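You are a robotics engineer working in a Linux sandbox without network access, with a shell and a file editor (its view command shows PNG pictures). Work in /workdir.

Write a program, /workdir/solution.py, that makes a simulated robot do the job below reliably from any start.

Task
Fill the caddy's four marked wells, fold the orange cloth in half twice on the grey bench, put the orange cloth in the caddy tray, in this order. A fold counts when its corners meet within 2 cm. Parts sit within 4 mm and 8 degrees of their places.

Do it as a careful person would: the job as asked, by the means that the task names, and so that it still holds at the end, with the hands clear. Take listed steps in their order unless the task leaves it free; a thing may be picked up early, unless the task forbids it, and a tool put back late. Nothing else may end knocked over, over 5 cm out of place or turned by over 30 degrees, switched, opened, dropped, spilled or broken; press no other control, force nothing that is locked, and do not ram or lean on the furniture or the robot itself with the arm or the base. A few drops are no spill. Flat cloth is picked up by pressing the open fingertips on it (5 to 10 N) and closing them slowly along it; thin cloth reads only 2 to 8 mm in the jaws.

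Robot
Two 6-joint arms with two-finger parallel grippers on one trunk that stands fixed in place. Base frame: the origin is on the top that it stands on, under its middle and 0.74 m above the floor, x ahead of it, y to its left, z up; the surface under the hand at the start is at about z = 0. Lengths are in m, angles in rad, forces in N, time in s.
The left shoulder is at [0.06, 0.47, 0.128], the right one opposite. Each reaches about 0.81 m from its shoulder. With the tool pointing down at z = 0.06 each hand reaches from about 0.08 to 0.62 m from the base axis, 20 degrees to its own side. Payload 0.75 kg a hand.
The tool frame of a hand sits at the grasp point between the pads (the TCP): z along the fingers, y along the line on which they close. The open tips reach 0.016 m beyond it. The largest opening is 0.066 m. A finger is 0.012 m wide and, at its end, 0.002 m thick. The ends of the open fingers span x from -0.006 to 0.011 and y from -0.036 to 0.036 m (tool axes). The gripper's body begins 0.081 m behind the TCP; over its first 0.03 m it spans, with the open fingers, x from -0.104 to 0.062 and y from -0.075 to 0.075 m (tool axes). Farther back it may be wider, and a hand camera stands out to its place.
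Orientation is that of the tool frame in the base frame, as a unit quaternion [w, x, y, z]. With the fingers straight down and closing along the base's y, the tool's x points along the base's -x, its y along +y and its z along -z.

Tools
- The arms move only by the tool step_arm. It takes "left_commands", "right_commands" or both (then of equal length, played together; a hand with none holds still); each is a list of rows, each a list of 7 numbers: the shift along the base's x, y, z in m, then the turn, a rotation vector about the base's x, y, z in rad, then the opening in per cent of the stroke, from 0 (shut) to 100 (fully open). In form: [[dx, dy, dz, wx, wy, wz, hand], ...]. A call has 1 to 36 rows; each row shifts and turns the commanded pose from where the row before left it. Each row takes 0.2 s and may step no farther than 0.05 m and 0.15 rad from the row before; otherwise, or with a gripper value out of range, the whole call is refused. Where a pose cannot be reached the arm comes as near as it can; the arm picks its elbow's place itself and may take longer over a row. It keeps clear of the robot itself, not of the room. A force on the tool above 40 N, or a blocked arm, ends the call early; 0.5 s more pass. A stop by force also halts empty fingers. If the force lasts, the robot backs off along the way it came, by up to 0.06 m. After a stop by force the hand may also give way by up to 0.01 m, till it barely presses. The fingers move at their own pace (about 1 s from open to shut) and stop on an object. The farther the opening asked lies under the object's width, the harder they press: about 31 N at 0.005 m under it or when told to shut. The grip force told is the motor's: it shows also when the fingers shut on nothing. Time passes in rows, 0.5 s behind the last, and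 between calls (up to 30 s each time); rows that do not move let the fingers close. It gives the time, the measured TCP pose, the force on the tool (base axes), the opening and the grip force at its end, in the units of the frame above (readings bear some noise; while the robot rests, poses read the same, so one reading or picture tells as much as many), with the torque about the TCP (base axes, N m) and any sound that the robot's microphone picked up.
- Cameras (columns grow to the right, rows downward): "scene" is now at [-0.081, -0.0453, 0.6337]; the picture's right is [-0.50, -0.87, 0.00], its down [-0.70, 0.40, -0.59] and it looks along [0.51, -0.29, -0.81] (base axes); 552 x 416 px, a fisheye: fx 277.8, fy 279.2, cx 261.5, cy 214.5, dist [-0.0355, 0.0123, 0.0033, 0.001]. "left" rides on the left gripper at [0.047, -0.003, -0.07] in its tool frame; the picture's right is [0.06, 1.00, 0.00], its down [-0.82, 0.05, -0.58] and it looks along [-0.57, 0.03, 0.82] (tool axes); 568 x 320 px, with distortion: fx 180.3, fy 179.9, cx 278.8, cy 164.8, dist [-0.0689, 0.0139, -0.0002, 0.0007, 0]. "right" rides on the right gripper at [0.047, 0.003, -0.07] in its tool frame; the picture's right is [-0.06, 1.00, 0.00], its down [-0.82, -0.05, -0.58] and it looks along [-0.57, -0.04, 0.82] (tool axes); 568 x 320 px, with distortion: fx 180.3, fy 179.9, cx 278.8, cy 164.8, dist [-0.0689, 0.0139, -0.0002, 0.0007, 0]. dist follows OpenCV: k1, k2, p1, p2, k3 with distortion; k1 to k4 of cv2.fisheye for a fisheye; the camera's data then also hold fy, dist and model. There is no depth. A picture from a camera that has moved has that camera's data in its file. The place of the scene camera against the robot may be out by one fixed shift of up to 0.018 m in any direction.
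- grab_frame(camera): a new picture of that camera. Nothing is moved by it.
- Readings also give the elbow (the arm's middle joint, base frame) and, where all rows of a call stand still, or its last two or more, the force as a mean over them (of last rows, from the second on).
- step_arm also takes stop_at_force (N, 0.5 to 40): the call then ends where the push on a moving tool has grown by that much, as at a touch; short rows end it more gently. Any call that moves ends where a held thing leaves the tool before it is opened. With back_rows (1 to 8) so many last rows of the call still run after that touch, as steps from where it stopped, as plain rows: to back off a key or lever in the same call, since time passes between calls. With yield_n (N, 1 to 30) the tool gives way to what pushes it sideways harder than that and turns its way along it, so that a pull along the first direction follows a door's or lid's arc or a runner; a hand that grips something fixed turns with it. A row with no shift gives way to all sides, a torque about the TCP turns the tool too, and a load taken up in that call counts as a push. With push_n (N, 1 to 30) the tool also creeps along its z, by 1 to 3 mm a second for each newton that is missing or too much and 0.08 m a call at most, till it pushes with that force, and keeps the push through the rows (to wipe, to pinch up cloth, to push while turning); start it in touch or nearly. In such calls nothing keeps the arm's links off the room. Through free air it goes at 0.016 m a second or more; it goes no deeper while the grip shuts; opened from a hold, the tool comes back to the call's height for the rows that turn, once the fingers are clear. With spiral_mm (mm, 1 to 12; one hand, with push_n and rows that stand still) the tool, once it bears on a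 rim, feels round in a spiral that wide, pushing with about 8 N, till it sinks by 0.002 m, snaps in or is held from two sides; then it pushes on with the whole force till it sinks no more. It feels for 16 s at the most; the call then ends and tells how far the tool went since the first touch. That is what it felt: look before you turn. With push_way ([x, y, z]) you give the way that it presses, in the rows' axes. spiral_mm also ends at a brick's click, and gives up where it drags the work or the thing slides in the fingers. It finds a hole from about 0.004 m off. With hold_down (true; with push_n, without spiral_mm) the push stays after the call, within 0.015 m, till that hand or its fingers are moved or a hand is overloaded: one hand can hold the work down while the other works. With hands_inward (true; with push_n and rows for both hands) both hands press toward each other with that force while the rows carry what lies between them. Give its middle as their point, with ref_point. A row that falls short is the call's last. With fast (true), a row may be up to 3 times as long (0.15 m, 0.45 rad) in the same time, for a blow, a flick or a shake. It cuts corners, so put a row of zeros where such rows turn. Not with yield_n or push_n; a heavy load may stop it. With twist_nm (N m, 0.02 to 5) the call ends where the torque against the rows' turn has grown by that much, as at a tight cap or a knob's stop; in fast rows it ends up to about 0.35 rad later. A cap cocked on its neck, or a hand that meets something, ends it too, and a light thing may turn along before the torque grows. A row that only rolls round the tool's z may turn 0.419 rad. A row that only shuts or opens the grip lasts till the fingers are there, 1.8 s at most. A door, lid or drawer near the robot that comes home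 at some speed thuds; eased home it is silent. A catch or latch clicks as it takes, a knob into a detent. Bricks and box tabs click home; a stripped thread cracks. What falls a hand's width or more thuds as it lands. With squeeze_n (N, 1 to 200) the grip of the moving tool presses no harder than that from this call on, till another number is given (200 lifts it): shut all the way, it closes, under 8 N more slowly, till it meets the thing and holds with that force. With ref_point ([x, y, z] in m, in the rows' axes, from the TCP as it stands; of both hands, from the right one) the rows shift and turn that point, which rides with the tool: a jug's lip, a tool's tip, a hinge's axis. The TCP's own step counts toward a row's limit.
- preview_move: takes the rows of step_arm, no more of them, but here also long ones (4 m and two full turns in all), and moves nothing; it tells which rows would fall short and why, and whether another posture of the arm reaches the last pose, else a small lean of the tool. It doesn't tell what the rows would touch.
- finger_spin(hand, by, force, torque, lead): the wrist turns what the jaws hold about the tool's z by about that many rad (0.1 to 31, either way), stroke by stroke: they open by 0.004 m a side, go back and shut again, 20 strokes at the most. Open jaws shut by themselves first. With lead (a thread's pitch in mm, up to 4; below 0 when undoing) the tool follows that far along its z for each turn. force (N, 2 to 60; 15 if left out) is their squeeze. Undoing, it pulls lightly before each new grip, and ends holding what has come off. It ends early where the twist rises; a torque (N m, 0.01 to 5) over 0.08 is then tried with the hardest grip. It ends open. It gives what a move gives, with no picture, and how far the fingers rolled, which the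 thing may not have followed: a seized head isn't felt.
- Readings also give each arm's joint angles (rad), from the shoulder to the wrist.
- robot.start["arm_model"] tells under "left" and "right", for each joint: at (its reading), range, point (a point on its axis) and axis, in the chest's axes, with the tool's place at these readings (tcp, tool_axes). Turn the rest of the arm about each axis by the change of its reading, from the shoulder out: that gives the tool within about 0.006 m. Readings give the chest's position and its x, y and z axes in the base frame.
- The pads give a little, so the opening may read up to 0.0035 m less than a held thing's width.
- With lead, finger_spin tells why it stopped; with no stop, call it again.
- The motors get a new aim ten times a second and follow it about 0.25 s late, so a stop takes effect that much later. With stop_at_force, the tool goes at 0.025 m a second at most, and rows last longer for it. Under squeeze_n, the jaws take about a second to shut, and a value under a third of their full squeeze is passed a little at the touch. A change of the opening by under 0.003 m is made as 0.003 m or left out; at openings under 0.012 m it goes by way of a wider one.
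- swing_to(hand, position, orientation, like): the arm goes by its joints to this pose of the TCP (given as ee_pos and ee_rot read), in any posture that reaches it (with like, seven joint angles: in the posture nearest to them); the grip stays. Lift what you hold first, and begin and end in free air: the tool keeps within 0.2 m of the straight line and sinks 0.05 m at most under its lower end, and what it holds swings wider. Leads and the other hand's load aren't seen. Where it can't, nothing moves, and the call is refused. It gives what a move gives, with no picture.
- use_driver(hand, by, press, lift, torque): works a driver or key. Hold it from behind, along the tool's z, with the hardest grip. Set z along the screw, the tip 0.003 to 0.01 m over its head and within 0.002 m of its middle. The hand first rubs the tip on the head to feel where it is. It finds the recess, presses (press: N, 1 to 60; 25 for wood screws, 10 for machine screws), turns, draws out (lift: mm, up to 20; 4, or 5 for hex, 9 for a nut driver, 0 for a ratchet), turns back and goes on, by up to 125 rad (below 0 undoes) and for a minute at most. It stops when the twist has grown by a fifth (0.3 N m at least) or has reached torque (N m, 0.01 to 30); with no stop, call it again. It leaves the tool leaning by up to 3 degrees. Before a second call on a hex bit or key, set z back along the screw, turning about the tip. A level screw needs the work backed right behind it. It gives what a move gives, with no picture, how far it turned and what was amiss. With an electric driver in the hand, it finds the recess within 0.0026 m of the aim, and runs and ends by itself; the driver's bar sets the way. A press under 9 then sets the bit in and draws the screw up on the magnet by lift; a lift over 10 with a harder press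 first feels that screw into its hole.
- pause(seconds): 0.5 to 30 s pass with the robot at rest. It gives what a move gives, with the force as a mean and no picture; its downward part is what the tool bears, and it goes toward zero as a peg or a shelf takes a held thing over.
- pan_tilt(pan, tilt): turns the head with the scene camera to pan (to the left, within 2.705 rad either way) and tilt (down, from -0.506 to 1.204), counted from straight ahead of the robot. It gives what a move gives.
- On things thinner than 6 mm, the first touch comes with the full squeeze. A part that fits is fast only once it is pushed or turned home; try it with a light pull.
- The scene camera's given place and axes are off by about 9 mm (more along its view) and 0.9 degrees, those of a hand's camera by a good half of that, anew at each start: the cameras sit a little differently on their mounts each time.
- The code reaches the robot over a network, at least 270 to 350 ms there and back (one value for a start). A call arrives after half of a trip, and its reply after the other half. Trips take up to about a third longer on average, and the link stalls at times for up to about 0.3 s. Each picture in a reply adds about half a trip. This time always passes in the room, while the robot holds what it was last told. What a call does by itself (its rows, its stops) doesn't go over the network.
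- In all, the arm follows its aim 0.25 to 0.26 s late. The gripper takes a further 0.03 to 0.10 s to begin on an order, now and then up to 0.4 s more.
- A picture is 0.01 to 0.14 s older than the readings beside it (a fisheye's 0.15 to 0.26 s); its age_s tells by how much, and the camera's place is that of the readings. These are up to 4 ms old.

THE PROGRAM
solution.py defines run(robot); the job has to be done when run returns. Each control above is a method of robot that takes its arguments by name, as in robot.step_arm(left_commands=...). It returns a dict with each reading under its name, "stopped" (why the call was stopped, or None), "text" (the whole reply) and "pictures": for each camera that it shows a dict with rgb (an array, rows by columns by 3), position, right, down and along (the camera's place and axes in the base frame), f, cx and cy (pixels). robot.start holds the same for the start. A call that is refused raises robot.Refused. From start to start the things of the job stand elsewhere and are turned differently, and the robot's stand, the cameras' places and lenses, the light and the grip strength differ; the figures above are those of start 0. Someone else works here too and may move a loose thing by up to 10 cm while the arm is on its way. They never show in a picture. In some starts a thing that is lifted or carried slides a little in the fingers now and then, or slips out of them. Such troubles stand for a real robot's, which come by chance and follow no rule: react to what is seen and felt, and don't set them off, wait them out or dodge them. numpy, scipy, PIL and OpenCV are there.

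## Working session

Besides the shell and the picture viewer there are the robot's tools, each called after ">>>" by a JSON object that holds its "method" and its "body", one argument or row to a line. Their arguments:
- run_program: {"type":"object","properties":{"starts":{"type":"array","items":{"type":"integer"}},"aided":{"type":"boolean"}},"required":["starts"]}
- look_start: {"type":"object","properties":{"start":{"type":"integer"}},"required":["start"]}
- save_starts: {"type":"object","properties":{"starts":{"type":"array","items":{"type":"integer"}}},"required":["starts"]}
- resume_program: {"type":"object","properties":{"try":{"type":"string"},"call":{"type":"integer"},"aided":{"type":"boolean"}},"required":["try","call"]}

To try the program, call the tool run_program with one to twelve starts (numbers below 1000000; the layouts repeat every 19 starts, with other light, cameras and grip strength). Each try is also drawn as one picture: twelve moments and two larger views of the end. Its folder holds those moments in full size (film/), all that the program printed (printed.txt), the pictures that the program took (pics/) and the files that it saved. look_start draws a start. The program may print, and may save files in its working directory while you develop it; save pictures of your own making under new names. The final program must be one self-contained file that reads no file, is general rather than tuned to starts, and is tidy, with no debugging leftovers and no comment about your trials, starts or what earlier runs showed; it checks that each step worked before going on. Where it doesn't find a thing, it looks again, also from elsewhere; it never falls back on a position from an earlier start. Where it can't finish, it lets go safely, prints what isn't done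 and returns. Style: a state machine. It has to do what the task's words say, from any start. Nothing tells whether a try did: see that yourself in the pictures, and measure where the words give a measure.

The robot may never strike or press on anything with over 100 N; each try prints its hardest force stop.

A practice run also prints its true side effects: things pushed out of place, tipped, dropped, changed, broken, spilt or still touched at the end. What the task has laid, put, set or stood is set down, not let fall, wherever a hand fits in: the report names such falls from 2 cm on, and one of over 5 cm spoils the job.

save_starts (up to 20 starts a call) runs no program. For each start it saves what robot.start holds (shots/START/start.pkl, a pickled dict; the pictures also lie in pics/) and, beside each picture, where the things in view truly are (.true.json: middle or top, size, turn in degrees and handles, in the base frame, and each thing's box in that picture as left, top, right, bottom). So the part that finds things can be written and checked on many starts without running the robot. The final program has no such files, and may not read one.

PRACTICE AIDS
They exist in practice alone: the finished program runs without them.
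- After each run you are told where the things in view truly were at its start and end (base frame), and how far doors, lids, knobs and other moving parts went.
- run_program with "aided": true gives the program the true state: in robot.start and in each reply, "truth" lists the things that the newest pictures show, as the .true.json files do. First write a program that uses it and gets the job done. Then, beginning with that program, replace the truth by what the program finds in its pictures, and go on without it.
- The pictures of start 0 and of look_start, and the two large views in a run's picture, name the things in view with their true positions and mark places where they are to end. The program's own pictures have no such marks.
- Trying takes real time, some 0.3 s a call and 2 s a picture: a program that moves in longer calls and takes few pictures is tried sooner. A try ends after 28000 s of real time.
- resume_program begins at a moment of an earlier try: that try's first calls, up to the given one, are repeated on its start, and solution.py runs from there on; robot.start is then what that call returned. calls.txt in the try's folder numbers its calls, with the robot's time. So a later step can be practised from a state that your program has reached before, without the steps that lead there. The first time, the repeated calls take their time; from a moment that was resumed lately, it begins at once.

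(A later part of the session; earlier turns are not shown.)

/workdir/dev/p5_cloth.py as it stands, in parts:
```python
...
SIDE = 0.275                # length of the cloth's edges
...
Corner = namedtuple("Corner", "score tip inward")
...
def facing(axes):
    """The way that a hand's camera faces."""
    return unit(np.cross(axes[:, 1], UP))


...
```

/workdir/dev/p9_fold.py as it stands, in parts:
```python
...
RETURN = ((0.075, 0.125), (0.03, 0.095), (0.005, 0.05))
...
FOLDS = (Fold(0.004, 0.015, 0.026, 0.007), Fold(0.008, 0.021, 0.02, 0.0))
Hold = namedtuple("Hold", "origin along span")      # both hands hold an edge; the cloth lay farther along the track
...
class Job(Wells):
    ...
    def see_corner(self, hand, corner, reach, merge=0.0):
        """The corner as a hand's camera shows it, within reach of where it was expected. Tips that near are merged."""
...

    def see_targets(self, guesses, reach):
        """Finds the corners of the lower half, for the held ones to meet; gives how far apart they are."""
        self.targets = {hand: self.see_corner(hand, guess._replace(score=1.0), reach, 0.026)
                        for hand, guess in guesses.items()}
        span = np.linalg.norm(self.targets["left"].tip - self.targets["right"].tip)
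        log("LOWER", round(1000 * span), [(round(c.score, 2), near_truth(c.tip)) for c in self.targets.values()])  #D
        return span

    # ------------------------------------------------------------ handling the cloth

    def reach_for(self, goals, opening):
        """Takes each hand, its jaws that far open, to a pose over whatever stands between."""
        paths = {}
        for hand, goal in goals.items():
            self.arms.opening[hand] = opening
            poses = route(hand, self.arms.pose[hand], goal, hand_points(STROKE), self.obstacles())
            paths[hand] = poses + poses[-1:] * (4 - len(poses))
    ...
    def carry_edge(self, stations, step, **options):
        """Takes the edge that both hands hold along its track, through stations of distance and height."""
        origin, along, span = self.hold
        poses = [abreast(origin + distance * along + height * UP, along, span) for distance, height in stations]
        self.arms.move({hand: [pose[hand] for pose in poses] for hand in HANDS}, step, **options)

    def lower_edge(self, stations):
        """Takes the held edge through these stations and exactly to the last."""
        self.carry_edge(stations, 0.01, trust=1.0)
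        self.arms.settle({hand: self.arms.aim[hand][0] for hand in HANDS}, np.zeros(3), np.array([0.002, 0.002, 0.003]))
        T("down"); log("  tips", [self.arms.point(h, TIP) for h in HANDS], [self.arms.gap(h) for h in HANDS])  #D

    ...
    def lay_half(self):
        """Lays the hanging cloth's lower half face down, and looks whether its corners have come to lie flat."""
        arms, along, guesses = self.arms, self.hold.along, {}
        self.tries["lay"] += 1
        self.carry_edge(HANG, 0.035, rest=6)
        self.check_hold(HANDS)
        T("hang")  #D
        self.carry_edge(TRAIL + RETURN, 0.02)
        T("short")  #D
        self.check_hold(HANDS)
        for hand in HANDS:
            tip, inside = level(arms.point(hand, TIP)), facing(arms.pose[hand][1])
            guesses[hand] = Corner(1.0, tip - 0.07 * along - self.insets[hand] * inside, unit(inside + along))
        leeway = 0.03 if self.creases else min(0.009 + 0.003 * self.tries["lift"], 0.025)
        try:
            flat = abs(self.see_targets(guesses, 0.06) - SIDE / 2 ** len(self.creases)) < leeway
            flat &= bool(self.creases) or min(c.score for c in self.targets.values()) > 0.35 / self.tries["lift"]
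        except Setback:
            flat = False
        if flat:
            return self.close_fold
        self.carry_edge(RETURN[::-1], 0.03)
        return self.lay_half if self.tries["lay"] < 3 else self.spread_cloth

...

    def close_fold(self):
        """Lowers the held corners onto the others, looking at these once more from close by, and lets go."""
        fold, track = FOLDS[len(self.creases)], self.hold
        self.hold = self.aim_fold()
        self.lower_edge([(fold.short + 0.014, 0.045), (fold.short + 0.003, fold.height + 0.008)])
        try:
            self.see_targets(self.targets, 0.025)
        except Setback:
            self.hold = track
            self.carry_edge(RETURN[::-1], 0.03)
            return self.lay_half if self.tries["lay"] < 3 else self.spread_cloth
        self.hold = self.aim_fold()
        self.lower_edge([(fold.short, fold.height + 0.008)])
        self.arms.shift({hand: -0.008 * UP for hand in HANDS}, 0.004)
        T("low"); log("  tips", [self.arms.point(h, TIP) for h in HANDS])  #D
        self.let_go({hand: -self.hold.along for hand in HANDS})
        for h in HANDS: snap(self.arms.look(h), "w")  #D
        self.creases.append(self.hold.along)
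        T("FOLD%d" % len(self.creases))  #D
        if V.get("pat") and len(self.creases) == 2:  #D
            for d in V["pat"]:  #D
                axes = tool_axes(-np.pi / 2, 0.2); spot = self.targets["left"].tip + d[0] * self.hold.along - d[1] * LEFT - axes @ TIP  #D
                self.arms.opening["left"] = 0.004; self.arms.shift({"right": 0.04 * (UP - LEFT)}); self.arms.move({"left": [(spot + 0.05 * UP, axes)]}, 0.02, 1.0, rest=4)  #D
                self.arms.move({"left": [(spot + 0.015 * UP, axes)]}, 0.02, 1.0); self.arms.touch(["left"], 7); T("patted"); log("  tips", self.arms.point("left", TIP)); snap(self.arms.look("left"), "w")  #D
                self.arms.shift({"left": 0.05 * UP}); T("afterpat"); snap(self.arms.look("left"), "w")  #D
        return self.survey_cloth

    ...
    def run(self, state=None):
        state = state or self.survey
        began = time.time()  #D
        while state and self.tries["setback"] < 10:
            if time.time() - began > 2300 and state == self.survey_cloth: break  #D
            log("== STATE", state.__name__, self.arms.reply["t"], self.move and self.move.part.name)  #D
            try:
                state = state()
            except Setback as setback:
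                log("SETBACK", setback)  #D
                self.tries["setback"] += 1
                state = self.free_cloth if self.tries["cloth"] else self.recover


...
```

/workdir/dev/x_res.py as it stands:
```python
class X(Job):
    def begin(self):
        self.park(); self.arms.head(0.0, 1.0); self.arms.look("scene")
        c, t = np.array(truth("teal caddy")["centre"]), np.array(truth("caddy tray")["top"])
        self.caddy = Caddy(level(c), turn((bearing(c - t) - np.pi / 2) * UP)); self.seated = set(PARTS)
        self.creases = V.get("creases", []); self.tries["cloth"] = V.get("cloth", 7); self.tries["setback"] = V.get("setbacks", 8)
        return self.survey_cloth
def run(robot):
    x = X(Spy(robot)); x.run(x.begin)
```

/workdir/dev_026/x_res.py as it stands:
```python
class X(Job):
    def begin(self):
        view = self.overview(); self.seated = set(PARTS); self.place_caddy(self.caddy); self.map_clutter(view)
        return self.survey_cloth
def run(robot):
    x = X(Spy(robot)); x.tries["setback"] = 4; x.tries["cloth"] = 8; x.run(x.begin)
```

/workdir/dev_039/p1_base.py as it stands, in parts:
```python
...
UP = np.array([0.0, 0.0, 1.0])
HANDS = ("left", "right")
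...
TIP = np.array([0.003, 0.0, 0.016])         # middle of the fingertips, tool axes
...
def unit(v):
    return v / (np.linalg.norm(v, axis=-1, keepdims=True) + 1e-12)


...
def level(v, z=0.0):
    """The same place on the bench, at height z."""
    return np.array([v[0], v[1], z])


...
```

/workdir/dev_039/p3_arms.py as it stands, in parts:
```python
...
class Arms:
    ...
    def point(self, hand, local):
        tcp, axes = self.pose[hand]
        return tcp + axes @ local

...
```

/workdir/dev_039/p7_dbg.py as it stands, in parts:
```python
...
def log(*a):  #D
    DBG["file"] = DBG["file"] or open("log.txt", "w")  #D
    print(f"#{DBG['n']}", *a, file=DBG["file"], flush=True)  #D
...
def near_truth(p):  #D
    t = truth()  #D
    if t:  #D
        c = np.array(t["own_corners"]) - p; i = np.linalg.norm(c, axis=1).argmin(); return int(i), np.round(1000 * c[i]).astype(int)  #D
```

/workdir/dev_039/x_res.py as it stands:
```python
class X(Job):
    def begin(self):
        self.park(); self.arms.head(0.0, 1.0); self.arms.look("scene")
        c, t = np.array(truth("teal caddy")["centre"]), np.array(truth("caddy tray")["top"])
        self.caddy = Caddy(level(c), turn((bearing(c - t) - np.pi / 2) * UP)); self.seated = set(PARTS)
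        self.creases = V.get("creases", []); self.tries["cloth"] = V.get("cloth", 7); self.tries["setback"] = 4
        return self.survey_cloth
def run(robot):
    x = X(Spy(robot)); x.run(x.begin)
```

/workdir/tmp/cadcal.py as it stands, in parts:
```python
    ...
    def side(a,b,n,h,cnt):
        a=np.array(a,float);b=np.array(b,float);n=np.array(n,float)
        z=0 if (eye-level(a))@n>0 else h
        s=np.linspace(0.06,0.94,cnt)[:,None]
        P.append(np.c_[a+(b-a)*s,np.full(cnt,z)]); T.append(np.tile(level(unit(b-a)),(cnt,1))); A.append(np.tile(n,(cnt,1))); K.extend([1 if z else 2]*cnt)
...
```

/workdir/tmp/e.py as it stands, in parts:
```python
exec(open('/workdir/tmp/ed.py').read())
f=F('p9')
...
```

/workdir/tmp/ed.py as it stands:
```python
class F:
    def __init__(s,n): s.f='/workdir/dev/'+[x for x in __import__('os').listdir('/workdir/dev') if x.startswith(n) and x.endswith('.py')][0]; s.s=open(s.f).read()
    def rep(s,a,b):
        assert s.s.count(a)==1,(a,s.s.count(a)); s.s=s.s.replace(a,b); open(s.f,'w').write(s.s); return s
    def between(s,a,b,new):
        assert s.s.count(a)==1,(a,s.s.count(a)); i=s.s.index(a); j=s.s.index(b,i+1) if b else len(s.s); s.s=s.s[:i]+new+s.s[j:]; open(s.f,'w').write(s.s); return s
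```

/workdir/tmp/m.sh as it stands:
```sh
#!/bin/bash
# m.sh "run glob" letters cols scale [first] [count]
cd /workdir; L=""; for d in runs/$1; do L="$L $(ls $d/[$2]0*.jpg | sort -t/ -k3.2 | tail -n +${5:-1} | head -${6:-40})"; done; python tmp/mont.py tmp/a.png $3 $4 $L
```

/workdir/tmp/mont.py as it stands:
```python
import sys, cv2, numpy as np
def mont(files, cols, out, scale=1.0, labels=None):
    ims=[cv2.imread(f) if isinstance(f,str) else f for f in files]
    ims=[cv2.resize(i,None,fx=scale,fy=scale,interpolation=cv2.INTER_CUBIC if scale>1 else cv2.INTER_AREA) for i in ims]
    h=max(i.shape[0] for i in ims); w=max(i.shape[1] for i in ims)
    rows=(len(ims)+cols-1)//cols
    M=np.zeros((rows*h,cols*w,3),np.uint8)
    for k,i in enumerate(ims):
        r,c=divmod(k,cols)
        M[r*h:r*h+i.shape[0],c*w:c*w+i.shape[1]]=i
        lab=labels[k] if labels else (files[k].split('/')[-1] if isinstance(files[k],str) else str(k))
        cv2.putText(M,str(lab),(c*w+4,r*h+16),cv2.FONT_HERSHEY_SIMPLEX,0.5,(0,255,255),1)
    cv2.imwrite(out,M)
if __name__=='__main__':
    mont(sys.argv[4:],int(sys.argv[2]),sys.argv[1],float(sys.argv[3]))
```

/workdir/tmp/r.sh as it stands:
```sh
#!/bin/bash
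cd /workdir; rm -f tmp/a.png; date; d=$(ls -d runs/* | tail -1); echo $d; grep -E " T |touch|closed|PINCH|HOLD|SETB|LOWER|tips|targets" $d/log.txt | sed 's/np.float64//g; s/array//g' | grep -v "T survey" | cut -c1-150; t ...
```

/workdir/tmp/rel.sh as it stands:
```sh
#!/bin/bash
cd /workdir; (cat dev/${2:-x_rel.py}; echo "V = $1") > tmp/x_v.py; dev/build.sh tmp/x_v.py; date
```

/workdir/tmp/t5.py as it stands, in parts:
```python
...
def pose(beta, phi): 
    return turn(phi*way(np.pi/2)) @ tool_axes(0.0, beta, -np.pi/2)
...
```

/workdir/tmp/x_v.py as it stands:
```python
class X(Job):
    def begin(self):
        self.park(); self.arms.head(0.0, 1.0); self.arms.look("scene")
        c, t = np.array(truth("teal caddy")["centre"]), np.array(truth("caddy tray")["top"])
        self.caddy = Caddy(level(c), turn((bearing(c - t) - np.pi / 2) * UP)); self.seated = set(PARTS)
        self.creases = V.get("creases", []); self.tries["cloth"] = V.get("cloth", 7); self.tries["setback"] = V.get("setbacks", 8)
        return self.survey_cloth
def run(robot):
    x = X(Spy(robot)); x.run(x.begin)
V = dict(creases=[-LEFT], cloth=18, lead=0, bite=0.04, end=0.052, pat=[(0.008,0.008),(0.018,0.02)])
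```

```bash
cd /workdir; tmp/r.sh w; grep -E "TURN|CARRY|TRAY" $(ls -d runs/* | tail -1)/log.txt | cut -c1-250
```

```text
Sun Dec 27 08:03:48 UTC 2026
runs/055_start7
#13 T before 0.49 0.018 [252 206   3] [251 205   1] [526 214   6] [520 213  11] meet [2, 7]
#17 touch left [-0.6 -0.2 -0.4]
#17 touch right [-4.2 -3.7  2.2]
#18 closed left [-2.1 25.4  1.8] 0.0071
#18 closed right [ -7.7 -26.2   4.9] 0.0071
#19 T peeled 0.43 0.044 [298 209  39] [299 199  27] [533 219   5] [527 218  10] meet [7, 15]
#19 PINCH 69 {'left': (0.017060944376737924), 'right': (0.023684603355625403)} [(0.94), (0.79)]
#19 HOLD left 0.0027 32.5 (1, ([ 0, 10,  1]))
#19 HOLD right 0.0036 33.4 (1, ([-1, 91, 10]))
#22 HOLD left 0.0027 33.0 (1, ([-2, 14, -1]))
#22 HOLD right 0.0036 32.8 (1, ([ 3, 75, 11]))
#22 T hang 0.07 0.311 [196 191 307] [195 182 295] [206 208  43] [216 212  51] meet [13, 15]
#23 T short 0.28 0.071 [370 192  66] [370 182  55] [287 168   6] [299 177   3] meet [14, 15]
#23 HOLD left 0.0027 33.2 (1, ([ 0, 11,  2]))
#23 HOLD right 0.0034 33.2 (1, ([-1, 88, 12]))
#27 HOLD left 0.0027 33.2 (1, ([-1, 13, -1]))
#27 HOLD right 0.0034 32.5 (1, ([-1, 71,  3]))
#27 T hang 0.07 0.306 [192 189 301] [192 180 290] [200 194  36] [202 200  44] meet [10, 14]
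#28 T short 0.28 0.069 [371 192  64] [371 182  53] [287 166   4] [298 177   3] meet [14, 15]
#28 HOLD left 0.0027 32.5 (1, ([ 0, 11,  2]))
#28 HOLD right 0.0034 33.5 (1, ([ 2, 88, 11]))
#32 HOLD left 0.0029 32.8 (1, ([ 0, 13, -1]))
#32 HOLD right 0.0034 32.9 (1, ([ 0, 70,  3]))
#32 T hang 0.07 0.305 [193 189 301] [193 179 289] [201 194  36] [202 200  43] meet [9, 15]
#33 T short 0.28 0.068 [369 193  64] [369 183  52] [283 161   4] [295 173   3] meet [15, 16]
#33 HOLD left 0.0029 32.7 (1, ([ 1, 11,  2]))
#33 HOLD right 0.0034 33.1 (1, ([ 2, 88,  9]))
#42 T down 0.44 0.033 [236 189  28] [237 179  17] [470 205   6] [470 201   7] meet [4, 14]
#42   tips [([0.2353, 0.1694, 0.0147]), ([0.2326, 0.1005, 0.0113])] [0.0029, 0.0032]
#43 T opened 0.48 0.021 [201 187  15] [212 179   1] [470 205   6] [471 201   7] meet [4, 19]
#53 T before 0.49 0.021 [201 187  15] [212 179   1] [470 205   6] [471 201   7] meet [4, 19]
#57 touch left [-0.7  0.9 -0.5]
#57 touch right [-2.4 -1.3  1.2]
#58 closed left [-1.5 25.7  1.2] 0.0067
#58 closed right [ -4.7 -21.7   2.4] 0.0078
#59 T peeled 0.4 0.052 [257 190  43] [259 177  25] [463 211   5] [462 208   7] meet [3, 22]
#59 PINCH 56 {'left': (0.016268349703123432), 'right': (0.019692095258730412)} [(0.05), (0.23)]
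#59 HOLD left 0.0059 26.0 (1, ([ 0, 11, -3]))
#59 HOLD right 0.0032 33.0 (1, ([ 6, 78, 10]))
#62 HOLD left 0.0059 25.8 (1, ([-2, 12, -6]))
#62 HOLD right 0.0032 32.8 (1, ([-1, 61, -1]))
#62 T hang 0.08 0.316 [192 186 308] [193 172 289] [205 175  37] [206 193  53] meet [23, 24]
#63 T short 0.28 0.078 [368 188  70] [369 174  51] [287 153   1] [313 181   4] meet [23, 38]
#63 HOLD left 0.0059 25.2 (1, ([-1, 10, -3]))
#63 HOLD right 0.0032 33.3 (1, ([-2, 71, 15]))
#67 HOLD left 0.0059 25.9 (1, ([-1, 12, -6]))
#67 HOLD right 0.0032 33.3 (1, ([ 1, 59, -8]))
#67 T hang 0.07 0.312 [191 187 303] [192 173 284] [194 170  33] [200 186  49] meet [23, 23]
#68 T short 0.28 0.074 [368 188  66] [369 174  47] [286 148   1] [313 177   4] meet [23, 39]
#68 HOLD left 0.0059 24.8 (1, ([-1,  9, -3]))
#68 HOLD right 0.0032 32.6 (1, ([-1, 71,  9]))
#72 HOLD left 0.0059 25.6 (1, ([-2, 12, -6]))
#72 HOLD right 0.0032 32.8 (1, ([-1, 61, -6]))
#72 T hang 0.07 0.312 [189 187 303] [190 174 284] [199 169  32] [200 188  49] meet [23, 25]
#73 T short 0.28 0.075 [369 187  67] [370 173  48] [287 145   1] [314 175   4] meet [23, 40]
#73 HOLD left 0.0059 25.7 (1, ([-1,  9, -3]))
#73 HOLD right 0.0032 32.7 (1, ([ 0, 71,  9]))
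#80 T down 0.44 0.039 [234 185  30] [235 171  11] [480 189   4] [469 195   8] meet [13, 23]
#80   tips [([0.2344, 0.1621, 0.0144]), ([0.2349, 0.107 , 0.0165])] [0.0059, 0.0032]
#81 T opened 0.48 0.024 [204 184   3] [223 178   1] [480 189   4] [468 195   8] meet [13, 20]
#91 T before 0.48 0.024 [205 184   4] [223 178   1] [480 189   4] [468 195   8] meet [13, 19]
#95 touch left [-0.5 -0.2 -0.7]
#95 touch right [-4.4 -2.2  2.2]
#96 closed left [-1.  26.6  1. ] 0.0063
#96 closed right [ -7.3 -25.    4.2] 0.004
#97 T peeled 0.41 0.05 [254 195  36] [250 182  24] [474 194   4] [462 200   8] meet [13, 18]
#97 PINCH 43 {'left': (0.015699143967660464), 'right': (0.022859221615276096)} [(0.18), (0.3)]
#97 HOLD left 0.0023 33.1 (1, ([-1, 23, -4]))
#97 HOLD right 0.0034 8.2 (1, ([-4, 78,  9]))
#100 HOLD left 0.0023 33.1 (1, ([-3, 25, -7]))
#100 HOLD right 0.0034 8.3 (1, ([-2, 64, -4]))
#100 T hang 0.06 0.321 [197 199 303] [192 185 290] [191 175  38] [209 196  56] meet [19, 33]
#101 T short 0.29 0.074 [373 199  60] [367 185  48] [289 169   1] [327 201   4] meet [19, 49, 61]
#101 HOLD left 0.0023 32.2 (1, ([-1, 22, -3]))
#101 HOLD right 0.0034 8.1 (1, ([-3, 70, 17]))
#105 HOLD left 0.0023 33.7 (1, ([-2, 25, -7]))
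#105 HOLD right 0.0034 7.8 (1, ([  1,  63, -16]))
#105 T hang 0.08 0.325 [196 197 296] [192 184 284] [196 159  40] [235 165  58] meet [18, 43]
#106 T short 0.3 0.074 [372 199  58] [368 184  47] [286 165   1] [320 199   4] meet [19, 48, 66]
#106 HOLD left 0.0023 32.8 (1, ([-1, 21, -4]))
#106 HOLD right 0.0034 8.4 (1, ([-1, 68, 10]))
#110 HOLD left 0.0023 32.9 (1, ([-3, 24, -7]))
#110 HOLD right 0.0034 8.1 (1, ([ -1,  61, -21]))
#110 T hang 0.08 0.328 [196 197 296] [191 183 284] [203 153  44] [246 163  62] meet [19, 47]
#111 T short 0.28 0.073 [372 198  57] [368 183  46] [294 161   1] [332 195   1] meet [19, 50, 58, 68]
#111 HOLD left 0.0023 33.1 (1, ([-1, 21, -4]))
#111 HOLD right 0.0034 8.5 (1, ([ 1, 67,  8]))
#118 T down 0.44 0.04 [239 196  21] [234 182  10] [473 198   1] [464 200  14] meet [15, 18]
#118   tips [([0.2346, 0.1612, 0.0146]), ([0.2342, 0.1171, 0.0157])] [0.0023, 0.0034]
#119 T opened 0.49 0.02 [211 202   1] [220 193   1] [470 196   1] [461 199  13] meet [12, 15]
#129 T before 0.49 0.019 [211 202   1] [220 193   1] [470 196   1] [461 199  13] meet [12, 15]
#133 touch left [-1.2 -0.5 -0.3]
#133 touch right [-4.  -1.2  2.1]
#134 closed left [-2.2 24.1  2. ] 0.0084
#134 closed right [ -6.3 -21.    3.7] 0.0063
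#135 T peeled 0.4 0.043 [243 205  26] [246 194  26] [464 201   1] [451 206  13] meet [11, 18]
#135 PINCH 62 {'left': (0.01719851801156837), 'right': (0.021810837605221477)} [(0.35), (0.28)]
#135 HOLD left 0.008 10.9 (1, ([ 0, 15, -1]))
#135 HOLD right 0.0034 32.4 (1, ([-4, 90, 13]))
#138 HOLD left 0.008 10.9 (1, ([-1, 17, -5]))
#138 HOLD right 0.0034 32.6 (1, ([ 0, 75,  1]))
#138 T hang 0.09 0.309 [191 200 291] [195 188 289] [212 149  39] [223 158  57] meet [12, 22]
#139 T short 0.29 0.07 [367 198  52] [371 185  50] [304 111   2] [342 127   1] meet [13, 41]
#139 HOLD left 0.008 10.2 (1, ([ 0, 13, -3]))
#139 HOLD right 0.0034 33.0 (3, ([-29,  24, -38]))
#142 HOLD left 0.008 10.2 (1, ([-1, 16, -6]))
#142 HOLD right 0.0034 33.3 (1, ([ 0, 70, -2]))
#142 T hang 0.09 0.308 [188 197 288] [192 184 285] [178 150  37] [224 147  63] meet [13, 52]
#143 T short 0.31 0.07 [366 199  51] [370 186  49] [292 103   3] [352 127   1] meet [13, 64]
#143 HOLD left 0.008 10.4 (1, ([ 0, 13, -3]))
#143 HOLD right 0.0034 33.2 (3, ([-18,  24, -41]))
#146 HOLD left 0.008 11.0 (1, ([-1, 16, -6]))
#146 HOLD right 0.0034 33.3 (1, ([ 2, 68, -5]))
#146 T hang 0.1 0.307 [187 196 287] [191 184 284] [173 150  37] [223 140  63] meet [13, 57]
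#147 T short 0.3 0.069 [366 199  49] [370 186  47] [294 112   3] [350 123   1] meet [13, 57]
#147 HOLD left 0.008 10.7 (1, ([ 0, 13, -3]))
#147 HOLD right 0.0034 32.9 (3, ([-20,  19, -39]))
#154 T down 0.43 0.034 [230 196  13] [235 185   9] [445 170   1] [460 155  22] meet [12, 29]
#154   tips [([0.2336, 0.1711, 0.014 ]), ([0.2343, 0.1087, 0.0132])] [0.008, 0.0032]
#155 T opened 0.46 0.022 [215 200   1] [228 193   1] [445 170   1] [461 154  22] meet [14, 30]
#165 T before 0.47 0.022 [216 201   1] [228 193   1] [445 170   1] [461 155  22] meet [14, 30]
#169 touch left [-0.2 -0.6 -0.6]
#169 touch right [-5.2 -0.5  2.3]
#170 closed left [-2.3 25.4  2.2] 0.0055
#170 closed right [ -7.4 -20.4   4.3] 0.0057
#171 T peeled 0.36 0.052 [266 195  27] [267 189  22] [448 170   1] [447 154  26] meet [7, 29]
#171 PINCH 71 {'left': (0.017337428836116258), 'right': (0.023055696016238615)} [(0.15), (0.36)]
#171 HOLD left 0.0048 4.7 (1, ([ 3, 11, -5]))
#171 HOLD right 0.0055 6.8 (1, ([ 2, 90, 11]))
#174 HOLD left 0.0048 4.5 (1, ([-1, 13, -8]))
#174 HOLD right 0.0055 6.4 (1, ([-3, 78,  4]))
#174 T hang 0.09 0.318 [193 188 293] [194 183 288] [170 169  68] [227 154  83] meet [7, 60]
#175 T short 0.25 0.077 [370 187  52] [371 182  47] [329 126   4] [381 126   1] meet [7, 52]
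#175 HOLD left 0.0048 4.5 (1, ([ 0, 11, -5]))
#175 HOLD right 0.0055 6.3 (3, ([ 11,  32, -41]))
#178 HOLD left 0.0048 5.0 (1, ([-1, 14, -8]))
#178 HOLD right 0.0055 6.2 (1, ([ 1, 75, -1]))
#178 T hang 0.09 0.314 [192 186 288] [193 181 283] [171 171  64] [224 149  79] meet [7, 59]
#179 T short 0.25 0.076 [368 188  51] [370 183  46] [324 124   5] [379 121   1] meet [7, 55]
#179 HOLD left 0.0048 4.7 (1, ([ 1, 11, -5]))
#179 HOLD right 0.0055 5.9 (3, ([ 10,  26, -43]))
#182 HOLD left 0.0048 4.6 (1, ([-1, 13, -8]))
#182 HOLD right 0.0053 6.3 (1, ([-2, 76, -4]))
#182 T hang 0.1 0.311 [190 188 286] [191 183 281] [163 167  62] [215 144  78] meet [7, 59]
#183 T short 0.25 0.076 [369 187  50] [370 182  46] [320 126   5] [375 122   1] meet [6, 55]
#183 HOLD left 0.0048 5.1 (1, ([ 0, 11, -5]))
#183 HOLD right 0.0055 6.1 (3, ([  6,  27, -42]))
#189 T down 0.39 0.041 [235 185  16] [236 179  11] [387 171   1] [442 134  14] meet [7, 67]
#189   tips [([0.2348, 0.1694, 0.0158]), ([0.2351, 0.0999, 0.0166])] [0.0048, 0.0053]
#190 T opened 0.43 0.024 [217 195   1] [228 186   1] [387 171   1] [441 134  13] meet [14, 66]
#200 T before 0.44 0.024 [218 196   1] [228 187   1] [387 171   1] [442 134  13] meet [13, 67]
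#204 touch left [-0.6 -0.3 -0.4]
#204 touch right [-5.9 -0.7  3.2]
#205 closed left [-2.3 24.6  2.2] 0.0069
#205 closed right [ -7.7 -20.5   4.4] 0.0044
#206 T peeled 0.36 0.051 [256 194  26] [257 187  24] [397 173   1] [445 139  13] meet [7, 60]
#206 PINCH 61 {'left': (0.017450317542618336), 'right': (0.023402869262381554)} [(0.11), (0.3)]
#206 HOLD left 0.0044 4.3 (1, ([ 3, 21, -2]))
#206 HOLD right 0.0044 19.9 (1, ([11, 89,  8]))
#209 HOLD left 0.0044 4.1 (1, ([-2, 23, -5]))
#209 HOLD right 0.0044 19.9 (1, ([ 1, 79,  6]))
#209 T hang 0.08 0.317 [192 200 292] [194 194 290] [201 165  58] [231 150  87] meet [6, 44]
#210 T short 0.21 0.078 [367 198  53] [369 192  50] [346 157   6] [406 136   1] meet [7, 60, 63, 65]
#210 HOLD left 0.0044 4.2 (1, ([-1, 21, -3]))
#210 HOLD right 0.0044 20.0 (3, ([ 37,  31, -39]))
#214 HOLD left 0.0044 4.6 (1, ([-2, 23, -5]))
#214 HOLD right 0.0044 20.1 (1, ([ 3, 78, -7]))
#214 T hang 0.09 0.315 [193 199 289] [195 193 287] [197 149  65] [223 135  96] meet [6, 42]
#215 T short 0.23 0.075 [367 198  50] [368 192  48] [343 145   6] [403 128   1] meet [6, 62, 67]
#215 HOLD left 0.0044 4.0 (1, ([-1, 21, -2]))
#215 HOLD right 0.0044 20.0 (3, ([ 34,  23, -37]))
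#218 HOLD left 0.0044 4.2 (1, ([-1, 23, -5]))
#218 HOLD right 0.0044 20.4 (1, ([  1,  78, -11]))
#218 T hang 0.09 0.317 [191 197 288] [193 191 286] [194 142  66] [224 129  97] meet [6, 45]
#219 T short 0.23 0.076 [367 197  51] [368 191  49] [346 147   4] [397 131   1] meet [6, 53, 66]
#219 HOLD left 0.0044 4.2 (1, ([-1, 20, -2]))
#219 HOLD right 0.0044 19.8 (3, ([ 30,  27, -37]))
#225 T down 0.39 0.04 [233 196  14] [235 189  12] [464 157   2] [443 147  14] meet [7, 26]
#225   tips [([0.2349, 0.1697, 0.0146]), ([0.235 , 0.1097, 0.0147])] [0.0044, 0.0042]
#226 T opened 0.44 0.025 [219 202   1] [228 196   1] [465 157   2] [444 147  14] meet [10, 26]
```

View /workdir/tmp/a.png

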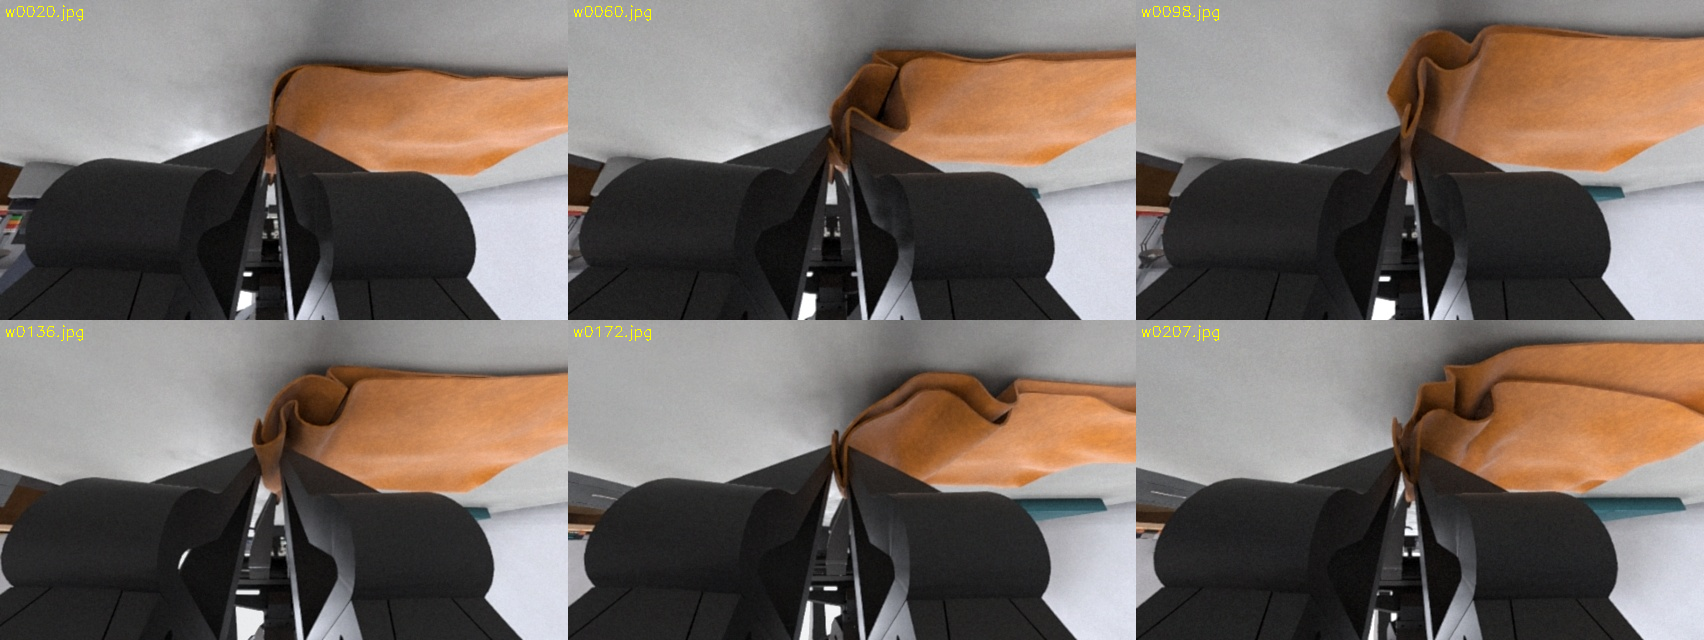

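```bash
cd /workdir; tmp/m.sh 055_start7 h 4 1 4 8 >/dev/null; ls runs/055_start7/h* | head -12
```

```text
runs/055_start7/h0009.jpg
runs/055_start7/h0010.jpg
runs/055_start7/h0012.jpg
runs/055_start7/h0013.jpg
runs/055_start7/h0024.jpg
runs/055_start7/h0025.jpg
runs/055_start7/h0029.jpg
runs/055_start7/h0030.jpg
runs/055_start7/h0034.jpg
runs/055_start7/h0035.jpg
runs/055_start7/h0049.jpg
runs/055_start7/h0050.jpg
```

View /workdir/tmp/a.png

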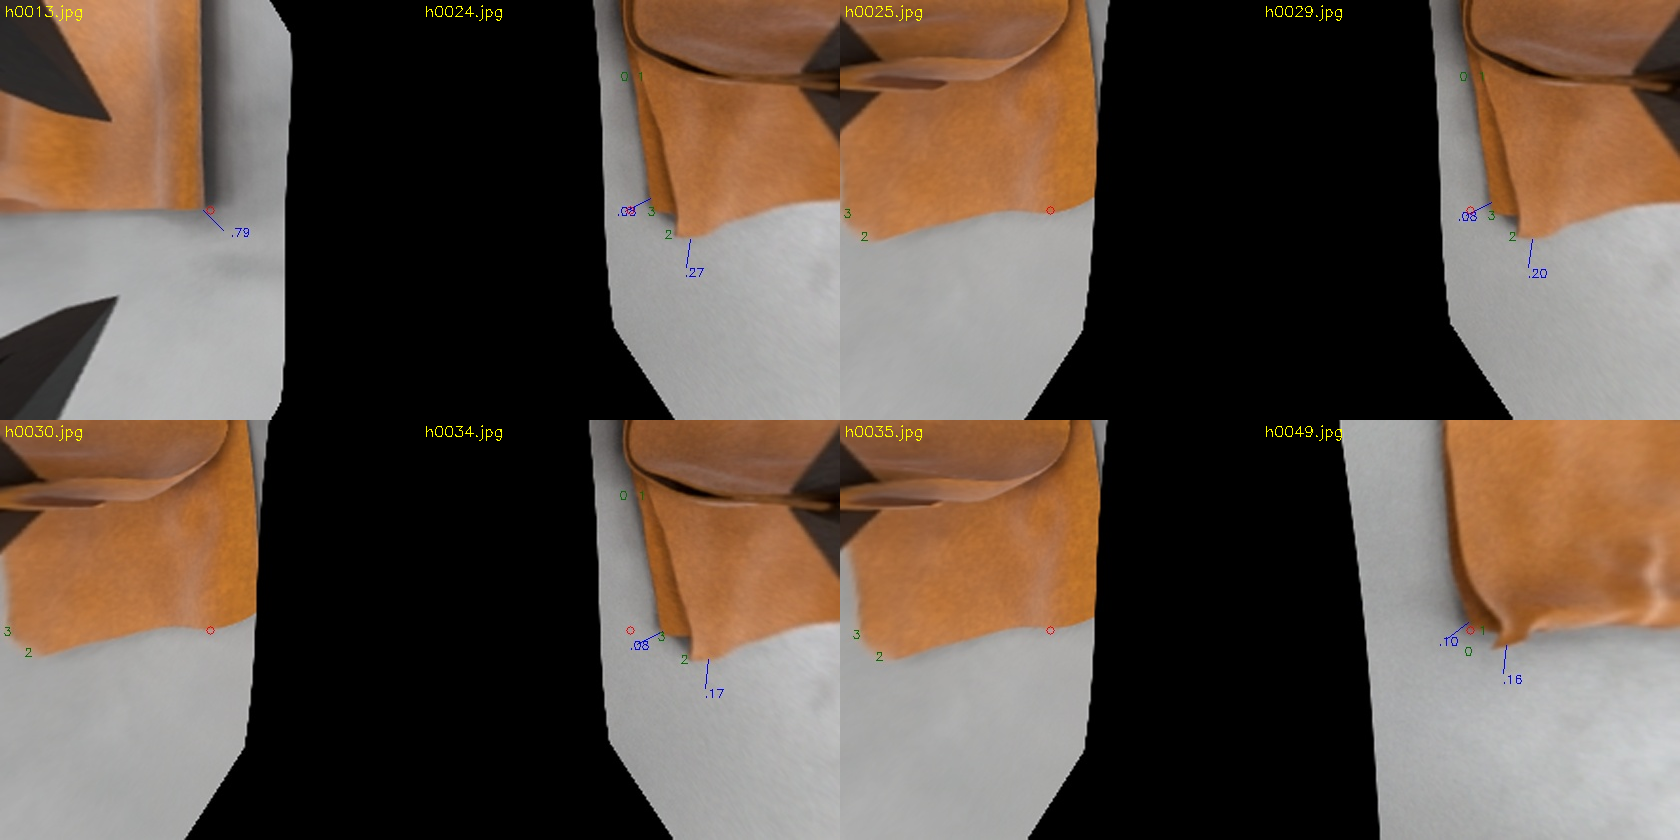

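```bash
cd /workdir; python - <<'E'
exec(open('/workdir/tmp/ed.py').read())
f=F('p9')
f.between('''    def see_targets(self''','''    # ------------------------------------------------------------ handling''','''    def see_targets(self, guesses, reach):
        """Finds the corners of the lower half, for the held ones to meet; tells whether they were seen."""
        try:
            self.targets = {hand: self.see_corner(hand, guess._replace(score=1.0), reach, 0.026)
                            for hand, guess in guesses.items()}
        except Setback:
            log("LOWER unseen")  #D
            return False
        log("LOWER", [(round(c.score, 2), c.tip, near_truth(c.tip)) for c in self.targets.values()])  #D
        return True

''')
f.between('''        for hand in HANDS:
            tip, inside = level(arms.point(hand, TIP))''','''    def close_fold''','''        for hand in ["left"] if self.creases else HANDS:
            tip, inside = level(arms.point(hand, TIP)), facing(arms.pose[hand][1])
            guesses[hand] = Corner(1.0, tip - 0.07 * along - self.insets[hand] * inside, unit(inside + along))
        if self.see_targets(guesses, 0.06) and (self.creases or self.lies_flat()):
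            return self.close_fold
        return self.lay_again

    def lies_flat(self):
        """Whether the lower corners are the ends of a whole side. Each new lift makes the cloth's edges rougher."""
        left, right = self.targets.values()
        return (abs(np.linalg.norm(left.tip - right.tip) - SIDE) < min(0.009 + 0.003 * self.tries["lift"], 0.025)
                and min(left.score, right.score) > 0.35 / self.tries["lift"])

    def lay_again(self):
        self.carry_edge(RETURN[::-1], 0.03)
        return self.lay_half if self.tries["lay"] < 3 else self.spread_cloth

    def aim_fold(self):
        """The hold that lays the held corners on those of the lower half."""
        _, along, span = self.hold
        sense = np.sign(along[0])
        if "right" in self.targets:
            along = sense * np.cross(unit(self.targets["left"].tip - self.targets["right"].tip), UP)
        inward = {"left": sense * np.cross(along, UP), "right": sense * np.cross(UP, along)}
        middles = [corner.tip + (self.insets[hand] + span / 2) * inward[hand] for hand, corner in self.targets.items()]
        return Hold(np.mean(middles, 0) + FOLDS[len(self.creases)].aside * np.cross(UP, along), along, span)

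''')
f.between('''        try:
            self.see_targets(self.targets, 0.025)''','''        self.hold = self.aim_fold()
        self.lower_edge([(fold.short, fold.height + 0.008)])''','''        if not self.see_targets(self.targets, 0.025) and not self.creases:
            self.hold = track
            return self.lay_again
''')
f.rep('if time.time() - began > 2300 and','if time.time() - began > V.get("cap", 2300) and')
E
tmp/rel.sh "dict(creases=[-LEFT], cloth=18, cap=330, lead=0, bite=0.04, end=0.052, pat=[(0.008,0.008),(0.018,0.02)])" x_res.py
```

```text
2004 solution.py
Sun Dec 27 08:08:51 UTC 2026
```

>>> {"method": "resume_program", "body": {
  "try": "031_start7",
  "call": 251,
  "aided": true
}}

```text
start 7: the program ran to its end; ended at 617 s after 81 calls; force stops 0; side effects: none; picture: runs/056_start7/film.png
truly, at the start (base frame, m): teal caddy middle [0.529, -0.148, 0.014], turned 85.0 degrees; small spray bottle middle [0.457, 0.096, 0.05], turned 63.0 degrees; lens brush middle [0.273, -0.11, 0.048], turned 42.0 degrees; swab tube middle [0.235, -0.026, 0.04], turned -132.0 degrees; air duster can middle [0.123, -0.139, 0.05], turned 26.0 degrees; orange cloth middle [0.307, 0.12, 0.019], its own corners [[0.244, 0.206, 0.03], [0.286, 0.12, 0.001], [0.255, 0.084, 0.006], [0.375, 0.183, 0.001]], 26% lying open; grey bench top [0.341, -0.025, 0.0], turned -90.0 degrees; caddy tray top [0.557, -0.151, 0.004], turned 85.0 degrees; white panel meter middle [0.326, -0.36, 0.021], turned -90.0 degrees; black panel meter middle [0.246, -0.36, 0.021], turned -90.0 degrees; grey panel meter middle [0.406, -0.36, 0.021], turned -90.0 degrees; yellow patch lead middle [0.326, 0.434, 0.003]; purple patch lead middle [0.238,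 0.434, 0.003]; black pointer knob middle [0.298, -0.438, 0.01], turned -90.0 degrees; red mushroom head middle [0.364, -0.438, 0.013], turned -90.0 degrees; blue pointer knob middle [0.237, -0.438, 0.01], turned -90.0 degrees
truly, at the end (base frame, m): teal caddy middle [0.524, -0.157, 0.014], turned 88.0 degrees; small spray bottle middle [0.423, -0.226, 0.054], turned 43.0 degrees; lens brush middle [0.425, -0.178, 0.052], turned 52.0 degrees; swab tube middle [0.427, -0.131, 0.044], turned -120.0 degrees; air duster can middle [0.43, -0.079, 0.054], turned 8.0 degrees; orange cloth middle [0.546, -0.164, 0.009], its own corners [[0.503, -0.074, 0.014], [0.506, -0.08, 0.005], [0.486, -0.107, 0.005], [0.518, -0.079, 0.005]], 27% lying open; grey bench top [0.341, -0.025, 0.0], turned -90.0 degrees; caddy tray top [0.552, -0.158, 0.004], turned 88.0 degrees; blue pointer knob middle [0.237, -0.438, 0.01], turned -90.0 degrees; purple network plug middle [0.217, 0.569, 0.007], turned 0.0 degrees; purple network plug middle [0.259, 0.569, 0.007], turned 0.0 degrees; black pointer knob middle [0.298, -0.438, 0.01], turned -90.0 degrees; purple patch lead middle [0.238, 0.434, 0.003]; black panel meter middle [0.246, -0.36, 0.021], turned -90.0 degrees; yellow network plug middle [0.305, 0.569, 0.007], turned 0.0 degrees; red mushroom head middle [0.364, -0.438, 0.013], turned -90.0 degrees
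```

```bash
cd /workdir; tmp/r.sh w; grep -E "TURN|CARRY|TRAY" $(ls -d runs/* | tail -1)/log.txt | cut -c1-250
```

```text
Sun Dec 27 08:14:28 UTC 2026
runs/056_start7
#13 T before 0.49 0.018 [252 206   3] [251 205   1] [526 214   6] [520 213  11] meet [2, 7]
#17 touch left [-0.6 -0.1 -0.4]
#17 touch right [-4.3 -2.   2.9]
#18 closed left [-1.9 26.2  1.7] 0.0032
#18 closed right [ -7.8 -23.5   5.1] 0.0069
#19 T peeled 0.4 0.044 [296 209  36] [297 201  30] [518 220   5] [513 220  10] meet [7, 10]
#19 PINCH 69 {'left': (0.01686924576528792), 'right': (0.023807667633292826)} [(0.9), (0.83)]
#19 HOLD left 0.0032 31.5 (1, ([ 0, 13,  4]))
#19 HOLD right 0.0036 33.2 (1, ([ 0, 91, 10]))
#22 HOLD left 0.0032 31.7 (1, ([-1, 15,  0]))
#22 HOLD right 0.0036 33.1 (1, ([ 2, 78, 15]))
#22 T hang 0.08 0.311 [194 193 304] [195 184 297] [188 224  50] [214 234  63] meet [11, 30]
#23 T short 0.28 0.07 [368 192  62] [368 184  56] [283 173   1] [307 199   3] meet [10, 35]
#23 HOLD left 0.0032 31.4 (1, ([ 0, 14,  4]))
#23 HOLD right 0.0036 33.4 (1, ([-1, 89, 14]))
#24 LOWER [((0.13), ([0.3121, 0.1973, 0.    ]), (3, ([-5,  2,  3])))]
#26 T down 0.27 0.047 [335 202  40] [336 193  33] [280 171   1] [303 199   3] meet [11, 36, 45, 49, 68]
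#26   tips [([0.3359, 0.1807, 0.0293]), ([0.3348, 0.1108, 0.0272])] [0.0032, 0.0036]
#27 LOWER [((0.1), ([0.3032, 0.1975, 0.    ]), (3, ([0, 2, 3])))]
#30 T down 0.26 0.046 [321 203  38] [322 195  32] [277 171   1] [300 199   3] meet [10, 36, 36, 41, 59, 65]
#30   tips [([0.3219, 0.182 , 0.0277]), ([0.3217, 0.1106, 0.0284])] [0.0032, 0.0036]
#31 T low 0.26 0.047 [324 201  40] [325 192  33] [277 170   1] [300 199   3] meet [11, 37, 39, 44, 61, 68]
#31   tips [([0.3244, 0.1792, 0.0294]), ([0.3231, 0.1119, 0.029 ])]
#32 T opened 0.28 0.021 [285 205  13] [292 197   4] [277 170   1] [300 201   2] meet [9, 13, 19, 31, 37, 38]
#35 T FOLD2 0.28 0.021 [285 205  13] [292 197   4] [277 170   1] [300 201   2] meet [9, 13, 19, 31, 37, 38]
#40 T patted 0.27 0.019 [283 203   5] [286 195   1] [277 169   1] [301 199   0] meet [9, 15, 19, 27, 34, 38]
#40   tips [0.3151 0.1847 0.0048]
#42 T afterpat 0.28 0.02 [281 206   8] [286 197   1] [276 170   1] [299 202   1] meet [12, 13, 19, 28, 37, 39]
#48 T patted 0.28 0.019 [283 204   7] [287 196   1] [277 168   1] [301 200   1] meet [10, 14, 19, 29, 36, 39]
#48   tips [0.3251 0.1739 0.0052]
#50 T afterpat 0.28 0.019 [280 206   8] [285 197   1] [275 170   1] [298 202   1] meet [12, 13, 19, 28, 37, 39]
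#65 T before 0.28 0.019 [497 174   8] [500 164   1] [484 140   1] [514 166   1] meet [12, 14, 20, 28, 37, 39]
#68 touch right [ 4.  -4.6 -8.1]
#69 closed right [  6.8 -14.4  -1.1] 0.0227
#69 T pinched 0.28 0.019 [492 177   9] [496 167   1] [481 143   1] [509 170   1] meet [13, 13, 20, 28, 36, 38]
#71 HOLD right 0.0034 8.2 (2, ([-88,  93, -12]))
#72 T carry 0.24 0.059 [514  93   8] [515  84   1] [497  60   1] [529  86   1] meet [11, 14, 17, 30, 37, 41]
#73 T carry 0.23 0.068 [519  10   4] [518   1   1] [501 -29   4] [531   0   1] meet [9, 13, 15, 34, 41, 42]
#74 T carry 0.25 0.048 [512 -66  14] [514 -72   5] [492 -97   5] [527 -71   5] meet [10, 13, 18, 33, 37, 43]
#75 T carry 0.25 0.046 [512 -66  14] [514 -72   5] [492 -98   5] [527 -71   5] meet [10, 13, 18, 34, 38, 44]
#81 T END 0.27 0.026 [503 -74  14] [506 -80   5] [ 486 -107    5] [518 -79   5] meet [11, 12, 18, 33, 38, 42]
#54 TURN -12 [0.3686 0.1328 0.    ] [0.5761 0.0852 0.    ]
#63 CARRY [ 0.5626 -0.1557  0.    ] [-0.1011 -0.9949 -0.    ] inf -1.5707963267948966 -0.4
#81 TRAY {'name': 'caddy tray', 'top': [0.552, -0.158, 0.004], 'size': [0.19, 0.18], 'yaw': 88.0} [0.546, -0.164, 0.009] [-0.1011 -0.9949 -0.    ]
```

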